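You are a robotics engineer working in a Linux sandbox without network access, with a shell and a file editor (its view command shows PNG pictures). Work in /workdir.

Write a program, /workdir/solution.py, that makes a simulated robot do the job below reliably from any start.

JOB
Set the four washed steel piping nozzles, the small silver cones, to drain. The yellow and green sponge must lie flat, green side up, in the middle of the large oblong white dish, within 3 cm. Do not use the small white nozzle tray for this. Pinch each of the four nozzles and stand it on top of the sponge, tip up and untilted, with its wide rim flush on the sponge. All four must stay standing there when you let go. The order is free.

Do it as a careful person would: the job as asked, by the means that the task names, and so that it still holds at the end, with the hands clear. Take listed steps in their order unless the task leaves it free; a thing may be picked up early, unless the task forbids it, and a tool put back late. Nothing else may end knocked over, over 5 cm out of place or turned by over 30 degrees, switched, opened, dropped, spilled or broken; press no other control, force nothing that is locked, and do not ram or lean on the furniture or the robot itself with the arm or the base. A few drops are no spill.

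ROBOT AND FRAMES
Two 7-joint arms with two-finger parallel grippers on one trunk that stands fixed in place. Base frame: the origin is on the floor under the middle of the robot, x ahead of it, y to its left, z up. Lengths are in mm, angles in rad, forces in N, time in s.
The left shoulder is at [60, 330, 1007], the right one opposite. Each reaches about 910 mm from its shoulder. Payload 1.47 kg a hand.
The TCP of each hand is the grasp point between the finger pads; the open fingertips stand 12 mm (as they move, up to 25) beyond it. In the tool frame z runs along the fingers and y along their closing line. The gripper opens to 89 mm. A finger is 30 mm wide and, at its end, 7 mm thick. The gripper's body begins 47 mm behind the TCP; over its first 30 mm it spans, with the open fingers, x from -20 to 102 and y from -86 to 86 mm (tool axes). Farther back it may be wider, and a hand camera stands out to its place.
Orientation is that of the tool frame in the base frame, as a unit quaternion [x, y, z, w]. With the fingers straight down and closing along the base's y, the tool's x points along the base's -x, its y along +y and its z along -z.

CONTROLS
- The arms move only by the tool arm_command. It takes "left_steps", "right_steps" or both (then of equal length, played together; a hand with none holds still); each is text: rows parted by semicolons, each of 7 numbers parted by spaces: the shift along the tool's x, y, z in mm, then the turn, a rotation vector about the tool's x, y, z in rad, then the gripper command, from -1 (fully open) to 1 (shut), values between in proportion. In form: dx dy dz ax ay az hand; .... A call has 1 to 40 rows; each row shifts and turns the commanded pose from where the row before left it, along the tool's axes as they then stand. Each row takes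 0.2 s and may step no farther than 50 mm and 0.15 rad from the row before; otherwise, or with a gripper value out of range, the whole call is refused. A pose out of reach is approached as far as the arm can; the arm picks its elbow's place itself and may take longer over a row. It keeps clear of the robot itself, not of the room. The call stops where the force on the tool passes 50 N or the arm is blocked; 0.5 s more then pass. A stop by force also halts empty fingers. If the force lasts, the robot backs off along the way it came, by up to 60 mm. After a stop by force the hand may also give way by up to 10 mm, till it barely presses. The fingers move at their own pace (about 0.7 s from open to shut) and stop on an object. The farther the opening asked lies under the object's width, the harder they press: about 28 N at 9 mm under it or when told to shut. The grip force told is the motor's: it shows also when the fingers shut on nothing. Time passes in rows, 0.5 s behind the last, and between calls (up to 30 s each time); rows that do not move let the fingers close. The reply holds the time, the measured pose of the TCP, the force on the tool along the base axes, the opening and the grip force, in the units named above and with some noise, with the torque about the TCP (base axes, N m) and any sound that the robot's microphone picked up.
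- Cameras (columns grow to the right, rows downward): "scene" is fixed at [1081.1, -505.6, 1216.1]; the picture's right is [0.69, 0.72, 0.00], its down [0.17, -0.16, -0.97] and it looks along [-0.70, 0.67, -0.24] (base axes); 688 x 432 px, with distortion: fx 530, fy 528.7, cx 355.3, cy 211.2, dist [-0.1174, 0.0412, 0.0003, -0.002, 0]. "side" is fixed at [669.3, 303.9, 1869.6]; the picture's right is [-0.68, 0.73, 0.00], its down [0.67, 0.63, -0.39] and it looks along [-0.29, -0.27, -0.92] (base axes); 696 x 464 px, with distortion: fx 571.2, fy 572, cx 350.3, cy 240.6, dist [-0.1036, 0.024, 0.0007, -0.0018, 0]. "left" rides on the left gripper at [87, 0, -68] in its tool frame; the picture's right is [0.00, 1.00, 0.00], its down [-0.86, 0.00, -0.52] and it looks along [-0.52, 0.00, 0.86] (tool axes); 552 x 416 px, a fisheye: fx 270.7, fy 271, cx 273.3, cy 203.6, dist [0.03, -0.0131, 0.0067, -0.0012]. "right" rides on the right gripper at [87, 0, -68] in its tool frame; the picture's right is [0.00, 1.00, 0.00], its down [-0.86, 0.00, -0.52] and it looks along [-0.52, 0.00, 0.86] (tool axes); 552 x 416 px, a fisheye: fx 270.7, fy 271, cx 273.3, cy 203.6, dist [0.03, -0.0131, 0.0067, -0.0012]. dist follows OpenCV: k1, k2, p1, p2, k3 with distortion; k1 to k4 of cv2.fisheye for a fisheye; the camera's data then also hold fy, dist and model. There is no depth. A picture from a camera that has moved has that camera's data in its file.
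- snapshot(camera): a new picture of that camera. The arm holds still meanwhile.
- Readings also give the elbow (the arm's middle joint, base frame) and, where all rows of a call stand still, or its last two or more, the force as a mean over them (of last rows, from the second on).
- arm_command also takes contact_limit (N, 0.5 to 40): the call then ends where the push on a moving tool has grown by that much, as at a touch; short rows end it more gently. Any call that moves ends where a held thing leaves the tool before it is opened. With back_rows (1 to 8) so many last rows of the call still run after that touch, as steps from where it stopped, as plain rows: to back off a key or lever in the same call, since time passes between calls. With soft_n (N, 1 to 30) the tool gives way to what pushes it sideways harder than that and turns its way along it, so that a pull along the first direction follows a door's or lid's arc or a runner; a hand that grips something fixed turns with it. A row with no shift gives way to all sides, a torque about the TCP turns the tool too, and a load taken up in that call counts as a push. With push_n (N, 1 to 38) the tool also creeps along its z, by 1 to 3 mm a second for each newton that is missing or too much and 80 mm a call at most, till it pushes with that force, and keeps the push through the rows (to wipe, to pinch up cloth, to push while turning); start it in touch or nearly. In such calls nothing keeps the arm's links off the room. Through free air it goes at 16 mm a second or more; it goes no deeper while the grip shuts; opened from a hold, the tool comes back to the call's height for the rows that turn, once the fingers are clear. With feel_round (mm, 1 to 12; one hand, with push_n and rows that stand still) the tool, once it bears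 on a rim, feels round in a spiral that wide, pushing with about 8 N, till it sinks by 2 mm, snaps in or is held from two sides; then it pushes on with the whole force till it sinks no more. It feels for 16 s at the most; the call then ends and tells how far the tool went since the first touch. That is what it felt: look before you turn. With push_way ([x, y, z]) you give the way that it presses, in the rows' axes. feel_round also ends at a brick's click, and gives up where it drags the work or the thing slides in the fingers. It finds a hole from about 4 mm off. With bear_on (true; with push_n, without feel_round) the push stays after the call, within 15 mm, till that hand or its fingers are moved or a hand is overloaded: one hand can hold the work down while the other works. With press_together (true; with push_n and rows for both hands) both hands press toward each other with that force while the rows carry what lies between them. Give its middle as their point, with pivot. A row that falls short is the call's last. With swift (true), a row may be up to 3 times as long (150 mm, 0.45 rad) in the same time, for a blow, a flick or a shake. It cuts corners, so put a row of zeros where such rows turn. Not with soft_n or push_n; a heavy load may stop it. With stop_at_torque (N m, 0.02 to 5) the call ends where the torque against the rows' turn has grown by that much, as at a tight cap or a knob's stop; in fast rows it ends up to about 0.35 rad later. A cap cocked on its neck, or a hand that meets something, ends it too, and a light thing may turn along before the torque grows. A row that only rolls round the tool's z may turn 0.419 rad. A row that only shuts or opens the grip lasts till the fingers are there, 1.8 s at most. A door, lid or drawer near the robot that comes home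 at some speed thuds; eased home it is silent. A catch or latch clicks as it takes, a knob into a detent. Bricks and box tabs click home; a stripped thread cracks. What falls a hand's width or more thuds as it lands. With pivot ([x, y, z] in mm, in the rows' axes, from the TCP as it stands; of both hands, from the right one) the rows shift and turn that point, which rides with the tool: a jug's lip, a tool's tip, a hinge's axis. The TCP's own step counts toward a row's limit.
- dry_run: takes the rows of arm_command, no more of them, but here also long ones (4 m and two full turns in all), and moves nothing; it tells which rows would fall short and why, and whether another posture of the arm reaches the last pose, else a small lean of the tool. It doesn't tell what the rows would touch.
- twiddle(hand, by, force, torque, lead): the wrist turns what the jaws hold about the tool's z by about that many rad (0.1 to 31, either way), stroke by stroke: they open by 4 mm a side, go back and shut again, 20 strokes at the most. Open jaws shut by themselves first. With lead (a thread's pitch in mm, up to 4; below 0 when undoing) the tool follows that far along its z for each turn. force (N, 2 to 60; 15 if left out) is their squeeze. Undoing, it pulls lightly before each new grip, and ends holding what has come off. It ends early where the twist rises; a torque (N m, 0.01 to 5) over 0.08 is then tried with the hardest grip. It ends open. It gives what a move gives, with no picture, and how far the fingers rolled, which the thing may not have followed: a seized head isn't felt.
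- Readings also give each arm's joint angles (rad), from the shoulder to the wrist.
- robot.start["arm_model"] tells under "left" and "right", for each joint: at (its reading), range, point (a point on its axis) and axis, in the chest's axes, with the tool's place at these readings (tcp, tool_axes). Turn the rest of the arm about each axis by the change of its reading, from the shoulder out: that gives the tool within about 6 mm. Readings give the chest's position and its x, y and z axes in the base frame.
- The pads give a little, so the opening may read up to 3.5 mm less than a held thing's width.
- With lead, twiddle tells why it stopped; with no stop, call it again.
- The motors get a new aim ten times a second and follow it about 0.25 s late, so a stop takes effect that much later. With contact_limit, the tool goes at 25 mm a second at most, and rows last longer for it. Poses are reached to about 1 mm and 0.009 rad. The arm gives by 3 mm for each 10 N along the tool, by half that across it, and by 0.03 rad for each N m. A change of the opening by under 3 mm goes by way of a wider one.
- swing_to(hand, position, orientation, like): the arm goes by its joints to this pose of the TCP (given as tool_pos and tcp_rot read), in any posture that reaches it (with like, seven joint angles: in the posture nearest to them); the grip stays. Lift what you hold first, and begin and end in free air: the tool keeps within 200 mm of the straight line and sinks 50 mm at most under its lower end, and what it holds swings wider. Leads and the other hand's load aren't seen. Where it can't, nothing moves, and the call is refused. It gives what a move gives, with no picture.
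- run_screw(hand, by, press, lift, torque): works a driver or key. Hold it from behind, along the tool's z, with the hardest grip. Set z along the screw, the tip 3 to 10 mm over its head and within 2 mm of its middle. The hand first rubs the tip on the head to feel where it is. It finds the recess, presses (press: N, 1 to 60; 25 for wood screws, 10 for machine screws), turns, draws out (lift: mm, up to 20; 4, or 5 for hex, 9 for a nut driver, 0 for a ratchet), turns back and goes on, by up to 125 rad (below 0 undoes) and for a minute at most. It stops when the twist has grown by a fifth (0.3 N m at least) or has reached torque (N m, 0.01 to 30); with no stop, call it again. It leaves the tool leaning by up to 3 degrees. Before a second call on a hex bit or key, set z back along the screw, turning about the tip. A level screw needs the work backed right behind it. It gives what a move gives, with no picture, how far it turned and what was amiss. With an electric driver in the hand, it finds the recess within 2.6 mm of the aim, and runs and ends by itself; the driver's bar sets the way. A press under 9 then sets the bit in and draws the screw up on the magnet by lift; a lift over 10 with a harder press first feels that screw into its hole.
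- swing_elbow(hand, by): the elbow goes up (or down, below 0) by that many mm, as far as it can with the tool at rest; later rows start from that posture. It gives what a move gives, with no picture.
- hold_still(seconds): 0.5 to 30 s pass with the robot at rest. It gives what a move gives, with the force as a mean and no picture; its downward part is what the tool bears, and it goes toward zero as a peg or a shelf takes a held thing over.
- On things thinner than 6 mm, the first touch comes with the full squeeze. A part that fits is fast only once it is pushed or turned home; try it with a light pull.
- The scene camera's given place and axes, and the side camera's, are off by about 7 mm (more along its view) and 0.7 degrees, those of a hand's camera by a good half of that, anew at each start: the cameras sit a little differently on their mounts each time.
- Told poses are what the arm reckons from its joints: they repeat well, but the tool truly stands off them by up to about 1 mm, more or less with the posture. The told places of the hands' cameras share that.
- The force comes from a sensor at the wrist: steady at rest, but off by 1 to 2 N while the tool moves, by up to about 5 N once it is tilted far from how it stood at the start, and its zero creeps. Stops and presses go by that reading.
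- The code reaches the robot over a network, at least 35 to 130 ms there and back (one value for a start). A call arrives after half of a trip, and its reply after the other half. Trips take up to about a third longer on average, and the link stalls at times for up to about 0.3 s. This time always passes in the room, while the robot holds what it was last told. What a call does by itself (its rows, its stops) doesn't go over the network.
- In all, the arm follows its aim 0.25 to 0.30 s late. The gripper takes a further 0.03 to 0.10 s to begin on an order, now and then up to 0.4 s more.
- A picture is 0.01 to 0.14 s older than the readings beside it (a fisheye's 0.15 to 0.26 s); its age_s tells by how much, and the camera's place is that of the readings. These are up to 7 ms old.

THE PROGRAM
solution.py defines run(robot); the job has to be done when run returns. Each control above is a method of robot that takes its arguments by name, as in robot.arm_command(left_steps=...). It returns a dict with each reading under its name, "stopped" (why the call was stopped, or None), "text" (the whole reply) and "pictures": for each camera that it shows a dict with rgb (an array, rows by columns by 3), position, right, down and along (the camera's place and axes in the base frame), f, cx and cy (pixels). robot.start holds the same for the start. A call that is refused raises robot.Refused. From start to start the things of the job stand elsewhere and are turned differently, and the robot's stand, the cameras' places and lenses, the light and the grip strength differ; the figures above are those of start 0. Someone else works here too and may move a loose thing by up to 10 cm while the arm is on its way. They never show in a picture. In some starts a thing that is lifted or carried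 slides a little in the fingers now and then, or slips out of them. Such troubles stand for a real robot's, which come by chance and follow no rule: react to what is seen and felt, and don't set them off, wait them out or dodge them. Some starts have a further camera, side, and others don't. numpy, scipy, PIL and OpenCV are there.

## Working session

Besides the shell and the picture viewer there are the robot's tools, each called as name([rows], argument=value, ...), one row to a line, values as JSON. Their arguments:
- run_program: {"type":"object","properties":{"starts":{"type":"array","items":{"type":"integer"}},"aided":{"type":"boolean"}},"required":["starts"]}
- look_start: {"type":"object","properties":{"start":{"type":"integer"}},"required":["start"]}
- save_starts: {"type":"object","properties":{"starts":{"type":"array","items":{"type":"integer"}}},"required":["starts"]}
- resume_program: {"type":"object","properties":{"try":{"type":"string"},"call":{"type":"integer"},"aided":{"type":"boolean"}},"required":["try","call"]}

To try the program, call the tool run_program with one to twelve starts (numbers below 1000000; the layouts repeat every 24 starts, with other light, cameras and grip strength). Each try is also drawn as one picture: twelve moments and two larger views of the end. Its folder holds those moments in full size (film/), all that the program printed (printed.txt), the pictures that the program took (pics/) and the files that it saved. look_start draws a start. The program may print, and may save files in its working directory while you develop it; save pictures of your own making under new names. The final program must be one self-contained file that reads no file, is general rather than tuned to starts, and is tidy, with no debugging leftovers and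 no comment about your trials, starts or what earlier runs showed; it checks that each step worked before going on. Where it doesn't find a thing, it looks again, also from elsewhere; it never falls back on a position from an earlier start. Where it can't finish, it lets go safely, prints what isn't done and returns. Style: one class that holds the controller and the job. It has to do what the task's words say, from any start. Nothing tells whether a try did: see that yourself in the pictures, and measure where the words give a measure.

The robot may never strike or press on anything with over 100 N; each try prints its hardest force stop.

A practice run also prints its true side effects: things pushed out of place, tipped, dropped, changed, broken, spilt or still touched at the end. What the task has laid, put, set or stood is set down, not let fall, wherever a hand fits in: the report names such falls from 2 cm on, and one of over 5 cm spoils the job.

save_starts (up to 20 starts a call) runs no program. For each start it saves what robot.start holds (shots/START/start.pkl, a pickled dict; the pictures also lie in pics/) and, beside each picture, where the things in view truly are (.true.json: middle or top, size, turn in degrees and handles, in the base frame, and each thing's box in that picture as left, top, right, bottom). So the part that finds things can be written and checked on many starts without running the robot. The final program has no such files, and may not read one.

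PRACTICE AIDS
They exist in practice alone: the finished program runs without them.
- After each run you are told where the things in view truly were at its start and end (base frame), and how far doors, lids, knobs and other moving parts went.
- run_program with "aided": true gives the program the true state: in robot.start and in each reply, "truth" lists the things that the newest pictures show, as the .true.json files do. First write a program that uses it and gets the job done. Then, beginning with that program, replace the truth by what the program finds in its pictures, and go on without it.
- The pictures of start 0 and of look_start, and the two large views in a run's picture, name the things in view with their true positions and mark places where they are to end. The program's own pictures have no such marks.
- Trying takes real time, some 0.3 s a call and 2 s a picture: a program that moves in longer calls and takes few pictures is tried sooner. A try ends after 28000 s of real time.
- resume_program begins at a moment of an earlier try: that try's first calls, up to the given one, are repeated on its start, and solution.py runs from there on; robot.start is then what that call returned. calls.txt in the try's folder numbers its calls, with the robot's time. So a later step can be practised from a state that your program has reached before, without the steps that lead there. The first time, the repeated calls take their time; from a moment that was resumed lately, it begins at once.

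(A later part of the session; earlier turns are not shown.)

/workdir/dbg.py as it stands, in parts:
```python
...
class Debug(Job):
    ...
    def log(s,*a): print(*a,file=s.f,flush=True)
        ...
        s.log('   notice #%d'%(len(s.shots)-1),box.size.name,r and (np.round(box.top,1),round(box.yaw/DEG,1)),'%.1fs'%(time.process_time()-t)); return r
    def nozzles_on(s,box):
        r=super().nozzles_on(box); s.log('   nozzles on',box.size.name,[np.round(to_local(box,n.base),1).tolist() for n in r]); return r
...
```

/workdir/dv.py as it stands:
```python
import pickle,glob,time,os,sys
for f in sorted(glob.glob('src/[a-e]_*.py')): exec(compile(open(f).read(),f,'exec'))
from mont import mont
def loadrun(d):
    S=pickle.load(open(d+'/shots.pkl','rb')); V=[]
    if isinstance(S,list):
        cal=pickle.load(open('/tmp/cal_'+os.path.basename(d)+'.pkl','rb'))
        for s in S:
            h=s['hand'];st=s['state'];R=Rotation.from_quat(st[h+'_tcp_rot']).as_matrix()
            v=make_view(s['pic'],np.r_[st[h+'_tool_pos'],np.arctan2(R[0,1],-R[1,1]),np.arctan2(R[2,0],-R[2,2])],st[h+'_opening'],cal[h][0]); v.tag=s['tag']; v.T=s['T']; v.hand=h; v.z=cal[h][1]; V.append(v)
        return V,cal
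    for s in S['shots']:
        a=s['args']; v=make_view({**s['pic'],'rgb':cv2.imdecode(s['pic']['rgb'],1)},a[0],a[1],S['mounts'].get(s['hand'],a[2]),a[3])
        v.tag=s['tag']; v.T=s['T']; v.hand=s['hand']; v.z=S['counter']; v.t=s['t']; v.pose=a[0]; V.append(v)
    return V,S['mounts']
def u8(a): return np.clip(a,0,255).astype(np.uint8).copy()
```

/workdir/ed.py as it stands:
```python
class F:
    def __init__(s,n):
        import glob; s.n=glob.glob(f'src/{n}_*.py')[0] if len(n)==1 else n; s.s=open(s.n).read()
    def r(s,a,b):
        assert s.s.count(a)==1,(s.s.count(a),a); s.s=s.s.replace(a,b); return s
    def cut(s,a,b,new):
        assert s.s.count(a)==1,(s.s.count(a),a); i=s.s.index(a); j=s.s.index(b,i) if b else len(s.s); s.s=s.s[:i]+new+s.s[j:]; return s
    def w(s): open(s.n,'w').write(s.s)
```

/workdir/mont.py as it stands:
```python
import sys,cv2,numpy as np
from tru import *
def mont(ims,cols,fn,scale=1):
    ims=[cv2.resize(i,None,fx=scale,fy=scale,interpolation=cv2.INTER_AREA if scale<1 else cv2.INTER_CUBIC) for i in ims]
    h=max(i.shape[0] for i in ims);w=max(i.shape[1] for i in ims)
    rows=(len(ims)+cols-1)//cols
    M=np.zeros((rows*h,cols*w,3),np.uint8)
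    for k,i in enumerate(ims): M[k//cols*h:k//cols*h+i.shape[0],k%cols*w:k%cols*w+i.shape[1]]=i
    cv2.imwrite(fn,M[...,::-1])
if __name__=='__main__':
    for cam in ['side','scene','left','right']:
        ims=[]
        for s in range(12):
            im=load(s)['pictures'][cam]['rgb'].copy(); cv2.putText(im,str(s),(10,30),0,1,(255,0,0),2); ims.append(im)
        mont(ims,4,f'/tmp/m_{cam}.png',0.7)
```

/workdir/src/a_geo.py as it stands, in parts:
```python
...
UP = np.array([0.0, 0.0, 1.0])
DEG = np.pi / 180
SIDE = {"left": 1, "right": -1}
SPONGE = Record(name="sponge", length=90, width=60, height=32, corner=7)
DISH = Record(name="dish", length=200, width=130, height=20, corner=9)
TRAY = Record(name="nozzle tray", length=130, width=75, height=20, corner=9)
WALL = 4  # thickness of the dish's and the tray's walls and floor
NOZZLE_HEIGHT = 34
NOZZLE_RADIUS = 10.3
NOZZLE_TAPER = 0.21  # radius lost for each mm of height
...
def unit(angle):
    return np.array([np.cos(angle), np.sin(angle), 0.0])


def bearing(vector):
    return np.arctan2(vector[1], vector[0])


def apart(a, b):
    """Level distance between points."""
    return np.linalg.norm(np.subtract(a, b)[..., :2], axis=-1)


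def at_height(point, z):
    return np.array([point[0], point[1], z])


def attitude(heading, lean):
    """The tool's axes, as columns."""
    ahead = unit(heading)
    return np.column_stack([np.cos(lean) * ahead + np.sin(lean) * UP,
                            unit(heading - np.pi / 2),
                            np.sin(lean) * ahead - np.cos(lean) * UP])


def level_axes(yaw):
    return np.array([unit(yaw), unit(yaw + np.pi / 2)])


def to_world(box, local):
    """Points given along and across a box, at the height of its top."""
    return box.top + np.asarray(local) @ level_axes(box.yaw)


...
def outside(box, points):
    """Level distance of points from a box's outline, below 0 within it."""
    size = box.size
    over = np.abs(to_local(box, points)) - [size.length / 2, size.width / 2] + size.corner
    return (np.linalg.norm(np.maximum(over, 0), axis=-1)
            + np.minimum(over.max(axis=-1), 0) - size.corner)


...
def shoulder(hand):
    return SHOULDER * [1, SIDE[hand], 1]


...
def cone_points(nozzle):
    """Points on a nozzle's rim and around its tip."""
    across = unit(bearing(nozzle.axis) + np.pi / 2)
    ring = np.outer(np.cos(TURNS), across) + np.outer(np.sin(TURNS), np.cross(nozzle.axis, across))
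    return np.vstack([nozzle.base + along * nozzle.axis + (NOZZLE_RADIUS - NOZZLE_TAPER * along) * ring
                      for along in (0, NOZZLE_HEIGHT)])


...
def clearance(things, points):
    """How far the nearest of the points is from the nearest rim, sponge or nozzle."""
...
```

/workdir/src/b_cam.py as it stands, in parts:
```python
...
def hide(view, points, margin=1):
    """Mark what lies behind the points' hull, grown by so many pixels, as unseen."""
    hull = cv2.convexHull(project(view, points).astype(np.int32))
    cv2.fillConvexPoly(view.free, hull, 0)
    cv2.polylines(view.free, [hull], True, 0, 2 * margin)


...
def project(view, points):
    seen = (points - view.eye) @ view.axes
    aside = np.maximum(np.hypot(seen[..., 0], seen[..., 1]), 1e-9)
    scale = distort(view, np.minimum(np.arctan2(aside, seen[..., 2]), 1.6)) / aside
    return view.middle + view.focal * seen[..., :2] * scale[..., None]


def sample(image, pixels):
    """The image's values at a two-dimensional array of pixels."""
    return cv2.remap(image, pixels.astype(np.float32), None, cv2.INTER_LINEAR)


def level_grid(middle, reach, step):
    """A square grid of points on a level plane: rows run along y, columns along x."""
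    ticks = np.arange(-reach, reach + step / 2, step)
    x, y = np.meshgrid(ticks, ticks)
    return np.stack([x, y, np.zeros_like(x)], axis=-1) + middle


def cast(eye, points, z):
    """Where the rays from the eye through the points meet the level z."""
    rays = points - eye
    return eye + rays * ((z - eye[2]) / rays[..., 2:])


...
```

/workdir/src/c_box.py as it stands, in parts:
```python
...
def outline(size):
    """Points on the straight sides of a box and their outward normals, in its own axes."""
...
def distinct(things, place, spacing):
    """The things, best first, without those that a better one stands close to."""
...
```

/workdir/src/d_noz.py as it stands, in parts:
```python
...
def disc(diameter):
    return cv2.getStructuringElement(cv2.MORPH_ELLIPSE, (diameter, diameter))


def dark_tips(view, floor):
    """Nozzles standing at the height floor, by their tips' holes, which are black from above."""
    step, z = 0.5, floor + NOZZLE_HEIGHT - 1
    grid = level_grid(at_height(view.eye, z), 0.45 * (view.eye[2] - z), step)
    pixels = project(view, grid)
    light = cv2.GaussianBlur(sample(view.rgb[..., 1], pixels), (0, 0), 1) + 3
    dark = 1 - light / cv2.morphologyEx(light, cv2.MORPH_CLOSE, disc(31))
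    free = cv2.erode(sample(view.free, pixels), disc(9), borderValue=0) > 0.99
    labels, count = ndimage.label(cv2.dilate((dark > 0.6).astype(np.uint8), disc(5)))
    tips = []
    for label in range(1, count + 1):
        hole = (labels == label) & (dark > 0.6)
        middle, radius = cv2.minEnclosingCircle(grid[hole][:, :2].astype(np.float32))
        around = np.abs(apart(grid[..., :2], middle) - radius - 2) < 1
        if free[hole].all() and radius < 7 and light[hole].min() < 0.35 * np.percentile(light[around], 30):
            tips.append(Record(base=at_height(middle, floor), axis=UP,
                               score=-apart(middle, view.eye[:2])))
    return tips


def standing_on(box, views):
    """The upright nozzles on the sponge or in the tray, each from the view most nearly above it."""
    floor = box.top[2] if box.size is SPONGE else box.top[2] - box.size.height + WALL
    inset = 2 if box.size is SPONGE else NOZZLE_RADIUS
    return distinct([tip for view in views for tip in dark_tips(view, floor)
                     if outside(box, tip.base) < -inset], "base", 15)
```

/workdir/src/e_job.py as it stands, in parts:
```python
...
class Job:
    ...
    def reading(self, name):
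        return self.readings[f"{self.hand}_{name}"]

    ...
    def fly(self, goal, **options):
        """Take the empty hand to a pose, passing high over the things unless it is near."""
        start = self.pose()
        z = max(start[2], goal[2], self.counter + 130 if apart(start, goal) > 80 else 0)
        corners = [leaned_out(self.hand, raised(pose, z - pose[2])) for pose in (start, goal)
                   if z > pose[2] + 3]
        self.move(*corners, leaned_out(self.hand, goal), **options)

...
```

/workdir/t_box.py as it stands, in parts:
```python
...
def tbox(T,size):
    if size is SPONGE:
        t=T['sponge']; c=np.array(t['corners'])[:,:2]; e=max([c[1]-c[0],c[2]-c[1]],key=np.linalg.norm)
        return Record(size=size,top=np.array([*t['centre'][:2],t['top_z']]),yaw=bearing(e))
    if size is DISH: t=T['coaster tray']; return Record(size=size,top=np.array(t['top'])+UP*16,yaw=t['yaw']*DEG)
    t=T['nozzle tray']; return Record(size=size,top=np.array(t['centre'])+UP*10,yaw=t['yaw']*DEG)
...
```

```bash
cd /workdir && cut -c1-170 $(ls -d runs/* | tail -1)/log.txt | grep -v "notice\|nozzles on" | sed 's/ e[0-9].*J/ J/'
```

```text
     3.4 park r 299 -470 1250.3 h100 l0 J0.7,-0.7,-0.6 
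     6.4 survey l 452 123 1242.4 h-110 l15 J1.0,0.0,-0.7 
     9.6 survey l 527 3 1276.2 h-35 l31 J1.1,0.0,-0.5 
    12.9 survey l 559 128 1206.5 h45 l20 J1.1,0.3,-0.8 
    16.6 survey l 476 43 1089.6 h-40 l50 J1.5,-0.6,-0.9 
    19.6 survey l 408 23 1099.6 h10 l-5 J1.5,0.0,-0.8 
    28.2 look l 607 243 1039.0 h-9 l30 J1.4,-0.3,-1.2 
    31.3 look l 296 82 1014.1 h-46 l30 J1.3,-1.0,-0.4 
    32.6 look l 297 45 1014.0 h-50 l30 J1.4,-0.8,-0.5 
    36.1 look l 578 -82 985.0 h-39 l30 J1.4,0.4,-0.9 
    37.5 look l 538 -41 985.7 h-38 l30 J1.6,0.2,-1.0 
    41.0 look l 296 64 979.4 h-48 l30 J1.4,-0.9,-0.5 
PLAN lean 15 off [-5.8  0.  29.5] pick cost 1.5 tw -44 place cost 0.2 tw -6 lean 15  0.0s
    43.3 take l 326 34 981.2 h-93 l15 J1.9,-0.7,-1.0 
    45.7 take l 325 34 941.3 h-93 l15 J1.9,-0.7,-1.1 
    47.1 take l 325 34 942.5 h-93 l15  F 2.6 op 54.0 5.4 J1.9,-0.7,-1.1  ('sponge', [325, 32, 926], None)
    53.8 carry l 645 238 972.6 h-15 l15 J2.3,-0.5,-1.9  ('sponge', [648, 238, 954], None)
    58.6 set_down l 646 238 947.9 h-15 l15 J2.3,-0.5,-2.0 stopped in row 21 (left hand): the force ('sponge', [648, 238, 930], None)
    59.8 set_down l 646 238 947.9 h-15 l15  F -0.3 op 80.0 0.1 J2.3,-0.5,-2.0 
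    61.2 set_down l 639 240 992.3 h-15 l15 J2.2,-0.5,-1.9 
now 61.2 [2.203, -0.478, -1.864, 1.801, -0.55, 0.972, 0.25] [188.1, 420.1, 1260.0] [ 6.388e+02  2.405e+02  9.923e+02 -2.600e-01  2.700e-01]
elbow 62.3 [2.389, -0.319, -2.136, 1.815, -0.325, 0.906, 0.112] [177.1, 379.0, 1276.0] [ 6.389e+02  2.406e+02  9.919e+02 -2.500e-01  2.600e-01]
    65.5 look l 556 -62 1027.4 h-38 l30 J2.8,-0.3,-2.1 
tray 65.5 [2.831, -0.342, -2.054, 1.838, -0.517, 0.654, 0.335] [190.0, 322.9, 1275.1] [ 5.5620e+02 -6.2500e+01  1.0274e+03 -6.7000e-01  5.2000e-01]
elbow 66.5 [2.948, -0.283, -2.199, 1.847, -0.398, 0.625, 0.26] [177.0, 310.2, 1280.0] [ 5.5650e+02 -6.2200e+01  1.0274e+03 -6.7000e-01  5.3000e-01]
    68.6 main l 480 101 1200.1 h-28 l17 J2.5,0.3,-2.3 
high 68.6 [2.55, 0.316, -2.278, 1.651, 0.307, 1.403, -0.22] [33.0, 264.1, 1296.1] [ 4.8050e+02  1.0130e+02  1.2001e+03 -5.0000e-01  3.0000e-01]
swing 72.2 [0.45, -0.182, 0.038, 1.662, 0.012, 1.358, -0.007] [58.1, 328.9, 1304.9] [ 4.811e+02  1.014e+02  1.200e+03 -5.000e-01  3.000e-01]
    75.2 look l 557 -61 1028.0 h-38 l30 J0.5,0.2,0.2 
tray 75.2 [0.524, 0.175, 0.152, 1.857, -0.049, 0.588, 0.03] [144.0, 271.9, 1286.1] [ 5.571e+02 -6.110e+01  1.028e+03 -6.700e-01  5.200e-01]
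```

```bash
cd /workdir && python3 - <<'EOF'
from ed import F
e=F('e')
e.r('''    def use(self, hand):''','''    def untwist(self):
        """Undo the winding of the shoulder's joints against each other, which costs reach."""
        if abs(self.reading("joint angles")[2]) > 1.1:
            self.fly(np.array([480, 100 * SIDE[self.hand], 1200, -0.5 * SIDE[self.hand], 0.3]))
            with suppress(self.robot.Refused):
                self.readings = self.robot.swing_to(hand=self.hand, position=self.reading("tool_pos"),
                                                    orientation=self.reading("tcp_rot"), like=EASY_POSTURE)

    def use(self, hand):''')
e.r('''        heading = bearing(point - shoulder(self.hand))
        poses = (pose_with''','''        self.untwist()
        heading = bearing(point - shoulder(self.hand))
        leans = np.arange(30 if apart(point, shoulder(self.hand)) > 500 else 15, 56, 5) * DEG
        poses = (pose_with''').r("for lean in np.arange(30, 56, 5) * DEG)","for lean in leans)")
e.w()
a=F('a'); a.r("from itertools","from contextlib import suppress\nfrom itertools").r("OPEN = 89\n","EASY_POSTURE = [0.5, 0, 0, 1.6, 0, 1.4, 0]\nOPEN = 89\n").w()
d=F('d')
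d.s+='''def hide_edges(view, box):
    """Mark the sides of the sponge, or the walls of the dish or the tray, as unseen."""
    corners = np.array([(1, 1), (1, -1), (-1, -1), (-1, 1), (1, 1)])
    half = np.array([box.size.length, box.size.width]) / 2
    for ends in zip(corners, corners[1:]):
        top = to_world(box, np.vstack([ends * (half + 1), ends * (half - WALL - 1)]))
        turned_away = (view.eye - top[0]) @ (top.mean(axis=0) - box.top) < 0
        depth = 0 if box.size is SPONGE and turned_away else box.size.height - WALL * turned_away
        hide(view, np.vstack([top, top - UP * depth]))


def grain(view, grid):
    """Brightness slopes on the grid as complex numbers of doubled angle and a size under 1,
    and where they are seen."""
    pixels = project(view, grid)
    dy, dx = np.gradient(cv2.GaussianBlur(sample(np.log(view.grey + 10), pixels), (0, 0), 0.7))
    seen = cv2.erode(sample(view.free, pixels), disc(5)) > 0.99
    doubled = (dx + 1j * dy) ** 2
    return seen * doubled / (np.abs(doubled) + 0.04 ** 2), seen.astype(np.float32)


def correlate(image, kernel):
    return cv2.filter2D(image.astype(np.float32), -1, kernel.astype(np.float32),
                        borderType=cv2.BORDER_CONSTANT)


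def peaks(score, least):
    return zip(*np.nonzero((score > least) & (score == ndimage.maximum_filter(score, 15))))


def fallen_nozzles(views, middle, reach):
    """Nozzles lying at the middle's height, by the streaks of light that run toward their tips."""
    step = 0.75
    grid = level_grid(middle + UP * NOZZLE_RADIUS, reach, step)
    slopes, seen = map(np.array, zip(*(grain(view, grid) for view in views)))
    count = np.maximum(seen.sum(axis=0), 1)
    direction, strength = slopes.sum(axis=0) / count, np.abs(slopes).sum(axis=0) / count
    patch, half = level_grid(0 * UP, 33, step), NOZZLE_HEIGHT / 2
    yaws, scores = np.arange(0, 360, 6) * DEG, []
    for yaw in yaws:
        along, across = (patch @ level_axes(yaw).T).transpose(2, 0, 1)
        radius = NOZZLE_RADIUS - NOZZLE_TAPER * (along + half)
        body = (np.abs(along + 1) < half - 2) & (np.abs(across) < radius)
        ends = (np.abs(np.abs(along) - half - 9) < 6) & (np.abs(across) < 7)
        streak = np.exp(2j * (yaw - np.arctan2(across * NOZZLE_TAPER, radius) * body)) * (2 * body - ends)
        score = -(correlate(direction.real, streak.real) + correlate(direction.imag, streak.imag)
                  + correlate(strength, body))
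        scores.append(score / np.maximum(correlate(seen.max(axis=0), body), 0.7 * body.sum()))
    best, yaw = np.max(scores, axis=0), yaws[np.argmax(scores, axis=0)]
    return distinct([Record(base=grid[at] - half * unit(yaw[at]), middle=grid[at], score=best[at],
                            axis=attitude(yaw[at], -np.arctan(NOZZLE_TAPER))[:, 0])
                     for at in peaks(best, LEAST1)], "middle", 15)


def smooth_spots(views, middle, reach):
    """Nozzles standing on the counter, as round patches in which its grain is missing."""
    step = 0.75
    grid = level_grid(middle + UP * 6, reach, step)
    radius = np.linalg.norm(level_grid(0 * UP, 24, step), axis=-1)
    scores = []
    for view in views:
        slopes, seen = grain(view, grid)
        rough = ndimage.gaussian_filter(np.abs(slopes), 1.5) - np.abs(ndimage.gaussian_filter(slopes, 1.5))
        zones = radius < NOZZLE_RADIUS - 1, np.abs(radius - 18) < 6
        shares = [correlate(seen, zone / zone.sum()) for zone in zones]
        inner, outer = (correlate(rough, zone / zone.sum()) / np.maximum(share, 0.1)
                        for zone, share in zip(zones, shares))
        scores.append(np.ma.masked_where(shares[0] < 0.7, (outer - 2 * inner) / (outer + 0.1)))
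    best = np.ma.median(np.ma.stack(scores), axis=0).filled(-1)
    return distinct([Record(base=grid[at] - UP * 6, axis=UP, score=best[at])
                     for at in peaks(best, LEAST2)], "base", 15)


'''
d.w()
EOF
cat > t_str.py <<'EOF'
import dv
from t_box import *
dv.LEAST1=0.03; dv.LEAST2=-0.1
ims=[]
for d in sorted(sum([glob.glob('runs/'+a) for a in sys.argv[1:]],[])):
    V,_=loadrun(d); T=V[-1].T; boxes=[tbox(T,s) for s in (SPONGE,DISH,TRAY)]
    N={n[:2]+('L' if t['tilt']>45 else 'U'):np.array(t['centre']) for n,t in T.items() if n.endswith('nozzle')}
    for tag in sorted({v.tag for v in V if v.tag.startswith('search')}):
        vs=[v for v in V if v.tag==tag]; c=at_height(np.mean([v.eye for v in vs],axis=0),vs[0].z); t0=time.time()
        for v in vs:
            for b in boxes: hide_edges(v,b)
        L=fallen_nozzles(vs,c+UP*2,130); L2=fallen_nozzles(vs,boxes[0].top,70) if apart(c,boxes[0].top)<110 else []
        for v in vs:
            for b in boxes: hide(v,to_world(b,outline(b.size)[0]))
        U=smooth_spots(vs,c,130)
        def f(t,p):
            n=min(N,key=lambda n:apart(N[n],p)); e=apart(N[n],p)
            return ('%s e%.1f'%(n,e) if e<12 else 'x(r%.0f,n%.0f)'%(apart(p,c),e))+' %.2f'%t.score
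        print(d[5:],tag,{n:int(apart(p,c)) for n,p in N.items() if apart(p,c)<130},'%.1fs'%(time.time()-t0))
        print('    L',[f(t,t.middle) for t in L[:4]],'S',[f(t,t.middle) for t in L2[:2]],'\n    U',[f(t,t.base) for t in U[:4]])
        for t in (L[:1]+L2[:1]):
            if t.score>0.1:
                v=min(vs,key=lambda v:apart(v.eye,t.middle)); g=level_grid(t.middle,35,0.35); im=u8(sample(v.rgb,project(v,g))*1.3)
                q=(cast(v.eye,cone_points(t),t.middle[2])-g[0,0])[:,:2]/0.35; cv2.polylines(im,[cv2.convexHull(q.astype(np.int32))],True,(255,0,0),1); ims.append(im)
mont(ims,8,'/tmp/m.png',1)
EOF
python3 t_str.py 014_start7 014_start8
```

```text
014_start7 search0 {'stL': 121, 'leL': 48, 'flU': 25} 1.3s
    L ['stL e6.8 0.48', 'leL e4.0 0.39', 'x(r86,n76) 0.27', 'x(r74,n63) 0.26'] S [] 
    U ['x(r175,n143) 0.54', 'stL e1.8 0.36', 'leL e2.8 0.28', 'x(r149,n111) 0.08']
014_start7 search1 {'stL': 113, 'leL': 41, 'flU': 30} 1.2s
    L ['stL e6.2 0.52', 'leL e4.4 0.41', 'x(r136,n115) 0.30', 'x(r82,n76) 0.27'] S [] 
    U ['x(r173,n141) 0.53', 'stL e0.9 0.42', 'leL e3.9 0.32', 'x(r144,n132) 0.03']
014_start7 search2 {'roL': 23} 1.7s
    L ['x(r101,n77) 0.32', 'x(r107,n65) 0.30', 'x(r65,n44) 0.29', 'x(r73,n64) 0.24'] S ['roL e3.8 0.58', 'x(r41,n39) 0.27'] 
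    U ['x(r164,n23) 0.65', 'x(r148,n167) 0.23']
014_start7 search3 {'stL': 66, 'roL': 120, 'leL': 67, 'flU': 65} 1.2s
    L ['leL e2.4 0.55', 'stL e5.3 0.49', 'x(r90,n61) 0.33', 'x(r31,n70) 0.27'] S [] 
    U ['leL e7.4 0.53', 'stL e0.8 0.39', 'x(r157,n104) 0.37', 'x(r133,n67) 0.14']
014_start8 search0 {'leL': 36, 'flU': 97} 1.8s
    L ['leL e5.0 0.50', 'x(r18,n29) 0.38', 'x(r63,n35) 0.25', 'x(r73,n37) 0.24'] S ['x(r23,n52) 0.35', 'x(r105,n131) 0.22'] 
    U ['x(r160,n163) 0.12', 'x(r72,n57) 0.01', 'x(r159,n24) -0.03', 'roU e1.7 -0.05']
014_start8 search1 {'roU': 19, 'flU': 59} 1.3s
    L ['x(r53,n70) 0.30', 'x(r117,n62) 0.30', 'x(r105,n46) 0.26', 'x(r116,n32) 0.25'] S [] 
    U ['x(r57,n75) 0.15', 'x(r176,n194) 0.07', 'x(r129,n144) -0.00', 'roU e1.6 -0.09']
```

View /tmp/m.png

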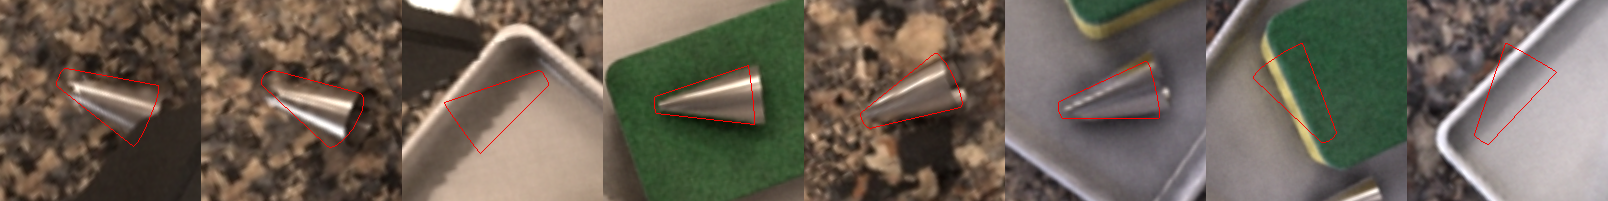

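```bash
cd /workdir && cat > v1.py <<'EOF'
from t_box import *
ims=[]
for d,tag in (('runs/014_start7','search3'),('runs/014_start8','search1')):
    V,_=loadrun(d); vs=[v for v in V if v.tag==tag]; c=at_height(np.mean([v.eye for v in vs],axis=0),vs[0].z); g=level_grid(c,110,0.75)
    G=lambda a,s: cv2.GaussianBlur(a,(0,0),s)
    L=[sample(np.log(v.grey+10),project(v,g)) for v in vs]; B=np.array([G(l,1.2)-G(l,3.5) for l in L]); S=np.array([sample(v.free,project(v,g))>.99 for v in vs])
    E=np.array([G(b*b,3) for b in B]); e0=np.median(E)
    P=np.array([G(B[i]*B[j],3) for i,j in combinations(range(4),2)]); Q=np.array([(E[i]+E[j])/2 for i,j in combinations(range(4),2)]); W=np.array([S[i]&S[j] for i,j in combinations(range(4),2)])
    ncc=(P/(Q+0.15*e0)*W).sum(0)/np.maximum(W.sum(0),1)
    f=lambda a: np.dstack([u8(a)]*3)
    ims+=[u8(sample(vs[0].rgb,project(vs[0],g))*1.6),f(128+B[0]*600),f(np.sqrt(E[0]/e0)*128),f(np.sqrt(np.maximum((P*W).sum(0)/np.maximum(W.sum(0),1),0)/e0)*128),f(ncc*255)]
mont(ims,5,'/tmp/m.png',1.1)
EOF
python3 v1.py
```

```text
(no output)
```

View /tmp/m.png

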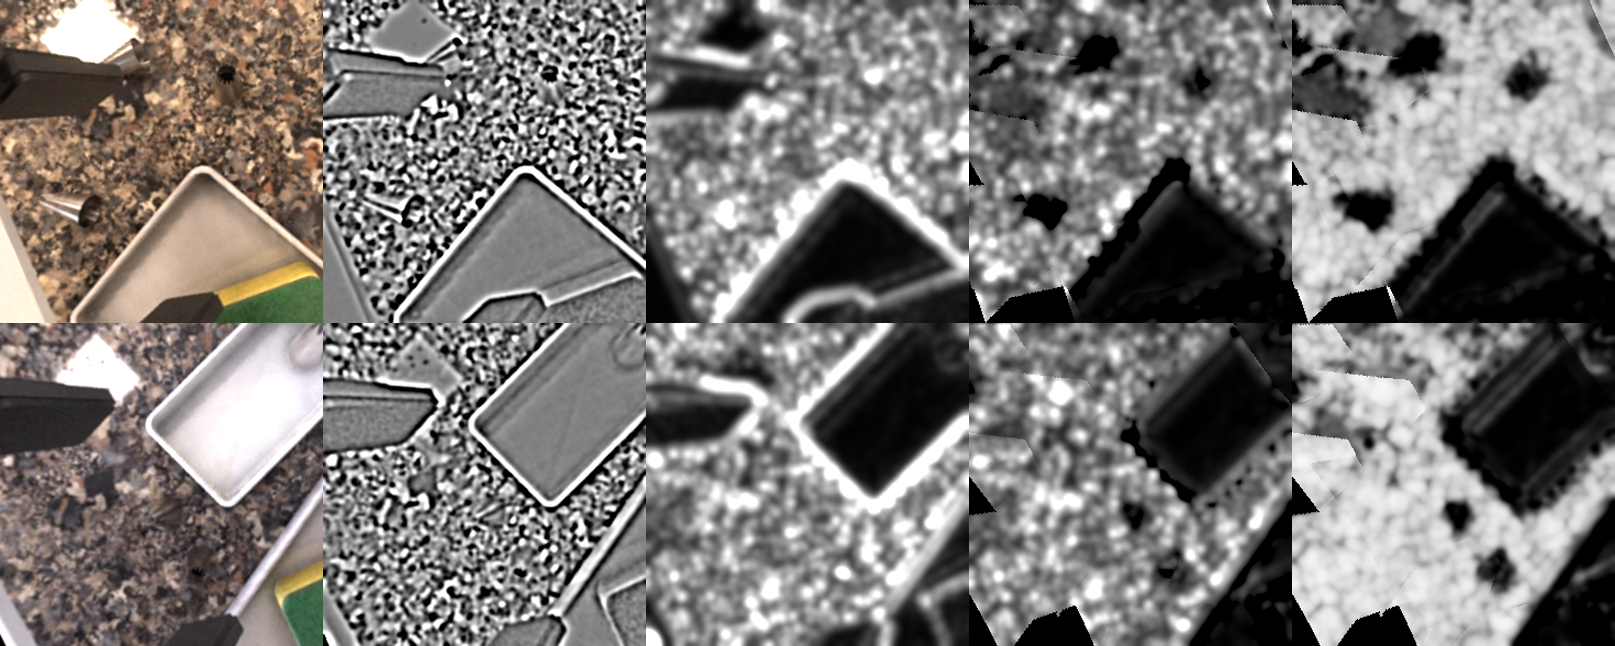

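```bash
cd /workdir && python3 - <<'EOF'
from ed import F
d=F('d')
d.r('''tips.append(Record(base=at_height(middle, floor), axis=UP,
                               score=-apart(middle, view.eye[:2])))''','''tips.append(upright(at_height(middle, floor), -apart(middle, view.eye[:2])))''')
d.r('''def dark_tips(view, floor):''','''def upright(base, score):
    return Record(base=base, middle=base, axis=UP, fallen=False, score=score)


def fallen(middle, yaw, score):
    """A nozzle that lies with its middle over this point and its tip that way."""
    return Record(base=middle + NOZZLE_RADIUS * UP - NOZZLE_HEIGHT / 2 * unit(yaw), middle=middle,
                  axis=attitude(yaw, -np.arctan(NOZZLE_TAPER))[:, 0], fallen=True, score=score)


def dark_tips(view, floor):''')
d.cut("def standing_on","def hide_edges","")
d.cut("def hide_edges",None,'''def without(views, boxes, whole):
    """Copies of the views in which the boxes' edges and walls, or all of them, count as unseen."""
    corners = np.array([(1, 1), (1, -1), (-1, -1), (-1, 1), (1, 1)])
    views = [Record(**{**vars(view), "free": view.free.copy()}) for view in views]
    for view, box, side in product(views, boxes, range(4)):
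        ends, half = corners[side:side + 2], np.array([box.size.length, box.size.width]) / 2
        top = to_world(box, np.vstack([ends * (half + 1), ends * (half - WALL - 1) * (not whole)]))
        turned_away = (view.eye - top[0]) @ (top.mean(axis=0) - box.top) < 0
        depth = 0 if box.size is SPONGE and turned_away else box.size.height - WALL * turned_away
        hide(view, np.vstack([top, top - UP * depth]))
    return views


def blur(image, sigma):
    return cv2.GaussianBlur(image.astype(np.float32), (0, 0), sigma)


def correlate(image, kernel):
    return cv2.filter2D(image.astype(np.float32), -1, kernel.astype(np.float32),
                        borderType=cv2.BORDER_CONSTANT)


def peaks(score, least):
    return zip(*np.nonzero((score > least) & (score == ndimage.maximum_filter(score, 15))))


def redrawn(views, grid):
    """Each view's logarithmic brightness on the grid, and where the view shows the grid."""
    pixels = [project(view, grid) for view in views]
    return (np.array([sample(np.log(view.grey + 10), at) for view, at in zip(views, pixels)]),
            np.array([cv2.erode(sample(view.free, at), disc(5)) > 0.99 for view, at in zip(views, pixels)]))


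def streaked_cones(views, middle, reach):
    """Nozzles lying at the middle's height, by the streaks of light that run toward their tips."""
    step, half = 0.75, NOZZLE_HEIGHT / 2
    grid = level_grid(middle, reach, step)
    lights, seen = redrawn(views, grid + UP * NOZZLE_RADIUS)
    dy, dx = np.gradient([blur(light, 0.7) for light in lights], axis=(1, 2))
    doubled = (dx + 1j * dy) ** 2  # with the angle doubled, rising and falling slopes add up
    doubled *= seen / (np.abs(doubled) + G0 ** 2) / np.maximum(seen.sum(axis=0), len(views) / 2)
    direction, strength = doubled.sum(axis=0), np.abs(doubled).sum(axis=0)
    yaws, scores = np.arange(0, 360, 6) * DEG, []
    for yaw in yaws:
        along, across = (level_grid(0 * UP, 33, step) @ level_axes(yaw).T).transpose(2, 0, 1)
        radius = NOZZLE_RADIUS - NOZZLE_TAPER * (along + half)
        body = (np.abs(along - 2) < half - 2) & (np.abs(across) < radius)
        ends = (np.abs(np.abs(along) - half - 9) < 6) & (np.abs(across) < 7)
        streak = np.exp(2j * (yaw - np.arctan2(across * NOZZLE_TAPER, radius) * body)) * (2 * body - ends)
        flanks = [-correlate(direction.real, streak.real * flank) - correlate(strength, body * flank)
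                  - correlate(direction.imag, streak.imag * flank) for flank in (across < 0, across > 0)]
        scores.append((sum(flanks) + 2 * np.minimum(*flanks)) / 2 / body.sum())
    best, yaw = np.max(scores, axis=0), yaws[np.argmax(scores, axis=0)]
    return [fallen(grid[at], yaw[at], best[at]) for at in peaks(best, LEAST1)]


def gaps_in_grain(views, middle, reach):
    """Nozzles standing on the counter, as round patches where the views disagree on its grain."""
    step = 0.75
    grid = level_grid(middle, reach, step)
    lights, seen = redrawn(views, grid)
    smooth = np.array([blur(light, 2) for light in lights])
    glare = smooth > np.where(seen, smooth, np.inf).min(axis=0) + 1
    seen &= ~np.array([cv2.dilate(cv2.erode(mask.astype(np.uint8), disc(13)), disc(25)) > 0 for mask in glare])
    grains = [(blur(light, 1.2) - blur(light * mask, 3.5) / (blur(mask, 3.5) + 1e-3)) * mask
              for light, mask in zip(lights, seen)]
    agreement, pairs = np.zeros((2, *grid.shape[:2]))
    for (a, seen_a), (b, seen_b) in combinations(zip(grains, seen), 2):
        both = seen_a & seen_b
        agreement += both * blur(2 * a * b, 2.5) / (blur((a * a + b * b) * both, 2.5) + 0.002)
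        pairs += both
    radius = np.linalg.norm(level_grid(0 * UP, 27, step), axis=-1)
    zones = [zone / zone.sum() for zone in (radius < NOZZLE_RADIUS, np.abs(radius - 21) < 6)]
    shares = [correlate(pairs > 0, zone) for zone in zones]
    inner, outer = (correlate(agreement / np.maximum(pairs, 1), zone) / np.maximum(share, 0.3)
                    for zone, share in zip(zones, shares))
    score = (outer - inner) * (shares[0] > 0.6) * (outer > 0.55)
    return [upright(grid[at], score[at]) for at in peaks(score, LEAST2)]


def nozzles_seen(views, boxes, counter, reach):
    """All nozzles that the views show within the reach of their middle; the sponge is the first box."""
    def floor(point):
        box = next((box for box in boxes if outside(box, point) < 0), None)
        return counter if box is None else box.top[2] if box.size is SPONGE else counter + WALL

    middle = at_height(np.mean([view.eye for view in views], axis=0), counter)
    plain = without(views, boxes, False)
    lying, standing = [], []
    for z in (counter + WALL, boxes[0].top[2]):
        lying += [fallen(at_height(cone.middle, floor(cone.middle)), bearing(cone.axis), cone.score)
                  for cone in streaked_cones(plain, at_height(middle, z), reach)
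                  if abs(floor(cone.middle) - z) <= WALL + 1]
        standing += [tip for view in views for tip in dark_tips(view, z) if floor(tip.base) == z
                     and all(abs(outside(box, tip.base)) > NOZZLE_RADIUS for box in boxes[1:])]
    standing += [gap for gap in gaps_in_grain(without(views, boxes, True), middle, reach + 20)
                 if floor(gap.base) == counter]
    lying = distinct(lying, "middle", 18)
    standing = [nozzle for nozzle in distinct(standing, "middle", 15)
                if clearance(lying, nozzle.base[None] + UP * NOZZLE_RADIUS) > 6]
    return [nozzle for nozzle in lying + standing if apart(nozzle.middle, middle) < reach]


''')
d.w()
EOF
cat > t_str.py <<'EOF'
import dv
from t_box import *
dv.LEAST1=0.12; dv.LEAST2=0.2; dv.G0=float(os.environ.get('G0',0.04))
ims=[]
for d in sorted(sum([glob.glob('runs/'+a) for a in sys.argv[1:]],[])):
    V,_=loadrun(d); groups=[[v for v in V if v.tag==tag] for tag in sorted({v.tag for v in V if v.tag.startswith('search') and tag_ok(v.tag)})] if (tag_ok:=lambda t:t[-1].isdigit()) else []
    if not groups:
        vs=[v for v in V if v.tag=='nozzles_on']; groups=[vs[i:i+2] for i in range(0,len(vs),2)][-2:]
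    for vs in groups:
        T=vs[-1].T; boxes=[tbox(T,s) for s in (SPONGE,DISH,TRAY)]
        N={n[:2]+('L' if t['tilt']>45 else 'U'):np.array(t['centre']) for n,t in T.items() if n.endswith('nozzle')}
        c=np.mean([v.eye for v in vs],axis=0); t0=time.time(); R=125 if len(vs)>2 else 70
        L=nozzles_seen(vs,boxes,vs[0].z,R)
        def f(t):
            n=min(N,key=lambda n:apart(N[n],t.middle)); e=t.middle-N[n]; a=level_axes(bearing(t.axis))@e
            return ('L:' if t.fallen else 'U:')+('%s %.1f,%.1f'%(n,*a) if apart(N[n],t.middle)<12 else 'X(r%.0f,n%.0f)'%(apart(t.middle,c),apart(N[n],t.middle)))+' s%.2f'%t.score
        print(d[5:],{n:int(apart(p,c)) for n,p in N.items() if apart(p,c)<R},'%.1fs'%(time.time()-t0),' | '.join(f(t) for t in L))
        for t in L:
            if t.fallen:
                v=min(vs,key=lambda v:apart(v.eye,t.middle)); g=level_grid(t.middle+UP*10,35,0.35); im=u8(sample(v.rgb,project(v,g))*1.3)
                q=(cast(v.eye,cone_points(t),g[0,0,2])-g[0,0])[:,:2]/0.35; cv2.polylines(im,[cv2.convexHull(q.astype(np.int32))],True,(255,0,0),1); cv2.putText(im,'%.2f'%t.score,(3,15),0,0.5,(255,255,0)); ims.append(im)
mont(ims,8,'/tmp/m.png',1)
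EOF
for g in 0.04 0.07; do G0=$g python3 t_str.py 014_start7 014_start8 011_start20 013_start12; echo; done
```

```text
011_start20 {'stU': 18, 'roU': 31} 1.5s L:X(r62,n61) s0.20 | L:X(r64,n61) s0.19 | L:X(r44,n29) s0.15 | L:X(r49,n39) s0.13 | L:X(r55,n34) s0.13 | U:stU 0.1,0.4 s-16.13 | U:roU 0.4,0.6 s-19.07
011_start20 {'leL': 24, 'flL': 34} 1.5s L:flL -1.8,-0.8 s0.47 | L:leL 1.3,-2.6 s0.35 | L:X(r12,n29) s0.27 | L:X(r45,n60) s0.23 | L:X(r45,n47) s0.21 | L:X(r28,n30) s0.19 | L:X(r7,n27) s0.17 | L:X(r60,n55) s0.15
013_start12 {'flU': 28} 1.5s L:X(r54,n28) s0.19 | L:X(r54,n38) s0.16 | L:X(r57,n82) s0.16 | L:X(r51,n75) s0.16 | L:X(r59,n75) s0.15 | L:X(r51,n57) s0.14 | U:flU 1.2,-0.2 s-15.45
013_start12 {'stU': 43, 'roU': 13, 'leU': 9} 1.6s L:X(r51,n54) s0.21 | L:X(r54,n51) s0.20 | L:X(r46,n28) s0.20 | L:X(r21,n14) s0.18 | L:X(r34,n31) s0.12 | U:stU 0.2,0.5 s-14.05 | U:roU -0.8,4.4 s-19.82 | U:leU 1.3,-1.7 s-24.47
014_start7 {'stL': 121, 'leL': 48, 'flU': 25} 4.0s L:stL 2.9,2.8 s0.45 | L:leL 0.7,1.8 s0.41 | L:X(r86,n78) s0.15 | L:X(r97,n75) s0.14 | U:flU 2.6,-1.0 s0.71 | U:X(r71,n68) s0.26 | U:X(r106,n118) s0.26 | U:X(r125,n78) s0.26
014_start7 {'stL': 113, 'leL': 41, 'flU': 30} 4.0s L:stL 2.1,3.4 s0.45 | L:leL 0.5,1.3 s0.41 | L:X(r83,n76) s0.14 | L:X(r95,n76) s0.13 | U:flU 2.8,-1.4 s0.67 | U:X(r118,n77) s0.46 | U:X(r109,n73) s0.41 | U:X(r101,n75) s0.25 | U:X(r74,n40) s0.25 | U:X(r111,n117) s0.21 | U:X(r72,n66) s0.21
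014_start7 {'roL': 23} 3.1s L:roL 1.0,1.1 s0.59 | L:X(r72,n64) s0.26 | L:X(r97,n80) s0.17 | L:X(r48,n33) s0.17 | L:X(r65,n44) s0.16 | L:X(r35,n27) s0.15 | L:X(r46,n48) s0.14 | L:X(r77,n99) s0.13 | L:X(r40,n43) s0.13 | U:X(r72,n78) s0.33 | U:X(r73,n93) s0.33 | U:X(r82,n75) s0.33 | U:X(r88,n70) s0.31 | U:X(r124,n43) s0.25 | U:X(r91,n92) s0.20 | U:X(r7,n22) s-47.41
014_start7 {'stL': 66, 'roL': 120, 'leL': 67, 'flU': 65} 3.8s L:roL 0.6,5.8 s0.71 | L:stL 2.0,2.6 s0.55 | L:leL 0.2,0.5 s0.51 | L:X(r31,n71) s0.17 | L:X(r84,n60) s0.15 | L:X(r60,n66) s0.15 | L:X(r104,n64) s0.14 | L:X(r112,n41) s0.14 | L:X(r122,n68) s0.13 | U:flU 4.9,-6.6 s0.66 | U:X(r107,n60) s0.52 | U:X(r100,n78) s0.35 | U:X(r119,n71) s0.22
014_start8 {'leL': 36, 'flU': 97} 2.9s L:leL 2.9,-0.8 s0.52 | L:X(r14,n29) s0.29 | L:X(r74,n38) s0.19 | L:X(r69,n65) s0.15 | L:X(r123,n147) s0.14 | L:X(r40,n58) s0.14 | L:X(r40,n46) s0.12 | U:flU -7.7,-7.4 s0.74 | U:X(r74,n33) s0.51 | U:X(r74,n65) s0.44 | U:X(r79,n78) s0.41 | U:X(r71,n52) s0.30 | U:X(r95,n68) s0.30 | U:X(r72,n45) s0.24 | U:X(r109,n120) s0.24 | U:X(r76,n52) s0.23 | U:X(r87,n51) s0.21
014_start8 {'roU': 19, 'flU': 59} 3.4s L:X(r116,n60) s0.20 | L:X(r53,n70) s0.19 | L:X(r108,n24) s0.16 | L:X(r105,n46) s0.16 | L:X(r40,n50) s0.15 | U:roU -1.4,1.5 s0.73 | U:flU 1.8,5.3 s0.67 | U:X(r121,n114) s0.37 | U:X(r97,n111) s0.36 | U:X(r67,n82) s0.33 | U:X(r81,n101) s0.27 | U:X(r88,n79) s0.26

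011_start20 {'stU': 18, 'roU': 31} 1.6s L:X(r43,n26) s0.13 | L:X(r62,n62) s0.12 | U:stU 0.1,0.4 s-16.13 | U:roU 0.4,0.6 s-19.07
011_start20 {'leL': 24, 'flL': 34} 1.6s L:flL -1.8,-0.8 s0.38 | L:leL 2.0,-2.3 s0.24 | L:X(r9,n29) s0.20 | L:X(r27,n31) s0.16 | L:X(r45,n60) s0.14 | L:X(r56,n53) s0.12
013_start12 {'flU': 28} 1.6s L:X(r55,n28) s0.14 | U:flU 1.2,-0.2 s-15.45
013_start12 {'stU': 43, 'roU': 13, 'leU': 9} 1.6s L:X(r51,n54) s0.16 | L:X(r54,n51) s0.16 | L:X(r46,n28) s0.14 | U:stU 0.2,0.5 s-14.05 | U:roU -0.8,4.4 s-19.82 | U:leU 1.3,-1.7 s-24.47
014_start7 {'stL': 121, 'leL': 48, 'flU': 25} 4.0s L:stL 2.9,2.8 s0.41 | L:leL 1.4,2.1 s0.35 | U:flU 2.6,-1.0 s0.71 | U:X(r71,n68) s0.26 | U:X(r106,n118) s0.26 | U:X(r125,n78) s0.26
014_start7 {'stL': 113, 'leL': 41, 'flU': 30} 4.0s L:stL 2.1,3.4 s0.41 | L:leL 0.5,1.3 s0.34 | U:flU 2.8,-1.4 s0.67 | U:X(r118,n77) s0.46 | U:X(r109,n73) s0.41 | U:X(r101,n75) s0.25 | U:X(r74,n40) s0.25 | U:X(r111,n117) s0.21 | U:X(r72,n66) s0.21
014_start7 {'roL': 23} 3.1s L:roL 4.0,1.4 s0.51 | L:X(r71,n62) s0.19 | L:X(r45,n32) s0.18 | L:X(r46,n48) s0.14 | L:X(r97,n80) s0.12 | U:X(r72,n78) s0.33 | U:X(r73,n93) s0.33 | U:X(r82,n75) s0.33 | U:X(r88,n70) s0.31 | U:X(r124,n43) s0.25 | U:X(r91,n92) s0.20 | U:X(r7,n22) s-47.41
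014_start7 {'stL': 66, 'roL': 120, 'leL': 67, 'flU': 65} 3.8s L:roL 0.6,5.8 s0.58 | L:stL 2.7,2.3 s0.49 | L:leL 0.2,0.5 s0.40 | L:X(r31,n70) s0.12 | U:flU 4.9,-6.6 s0.66 | U:X(r107,n60) s0.52 | U:X(r100,n78) s0.35 | U:X(r119,n71) s0.22
014_start8 {'leL': 36, 'flU': 97} 2.8s L:leL 3.7,-0.6 s0.41 | L:X(r13,n29) s0.23 | L:X(r69,n32) s0.16 | L:X(r45,n53) s0.14 | U:flU -7.7,-7.4 s0.74 | U:X(r74,n33) s0.51 | U:X(r74,n65) s0.44 | U:X(r79,n78) s0.41 | U:X(r71,n52) s0.30 | U:X(r95,n68) s0.30 | U:X(r72,n45) s0.24 | U:X(r109,n120) s0.24 | U:X(r76,n52) s0.23 | U:X(r87,n51) s0.21
014_start8 {'roU': 19, 'flU': 59} 3.2s L:X(r116,n60) s0.13 | U:roU -1.4,1.5 s0.73 | U:flU 1.8,5.3 s0.67 | U:X(r121,n114) s0.37 | U:X(r97,n111) s0.36 | U:X(r67,n82) s0.33 | U:X(r81,n101) s0.27 | U:X(r88,n79) s0.26
```

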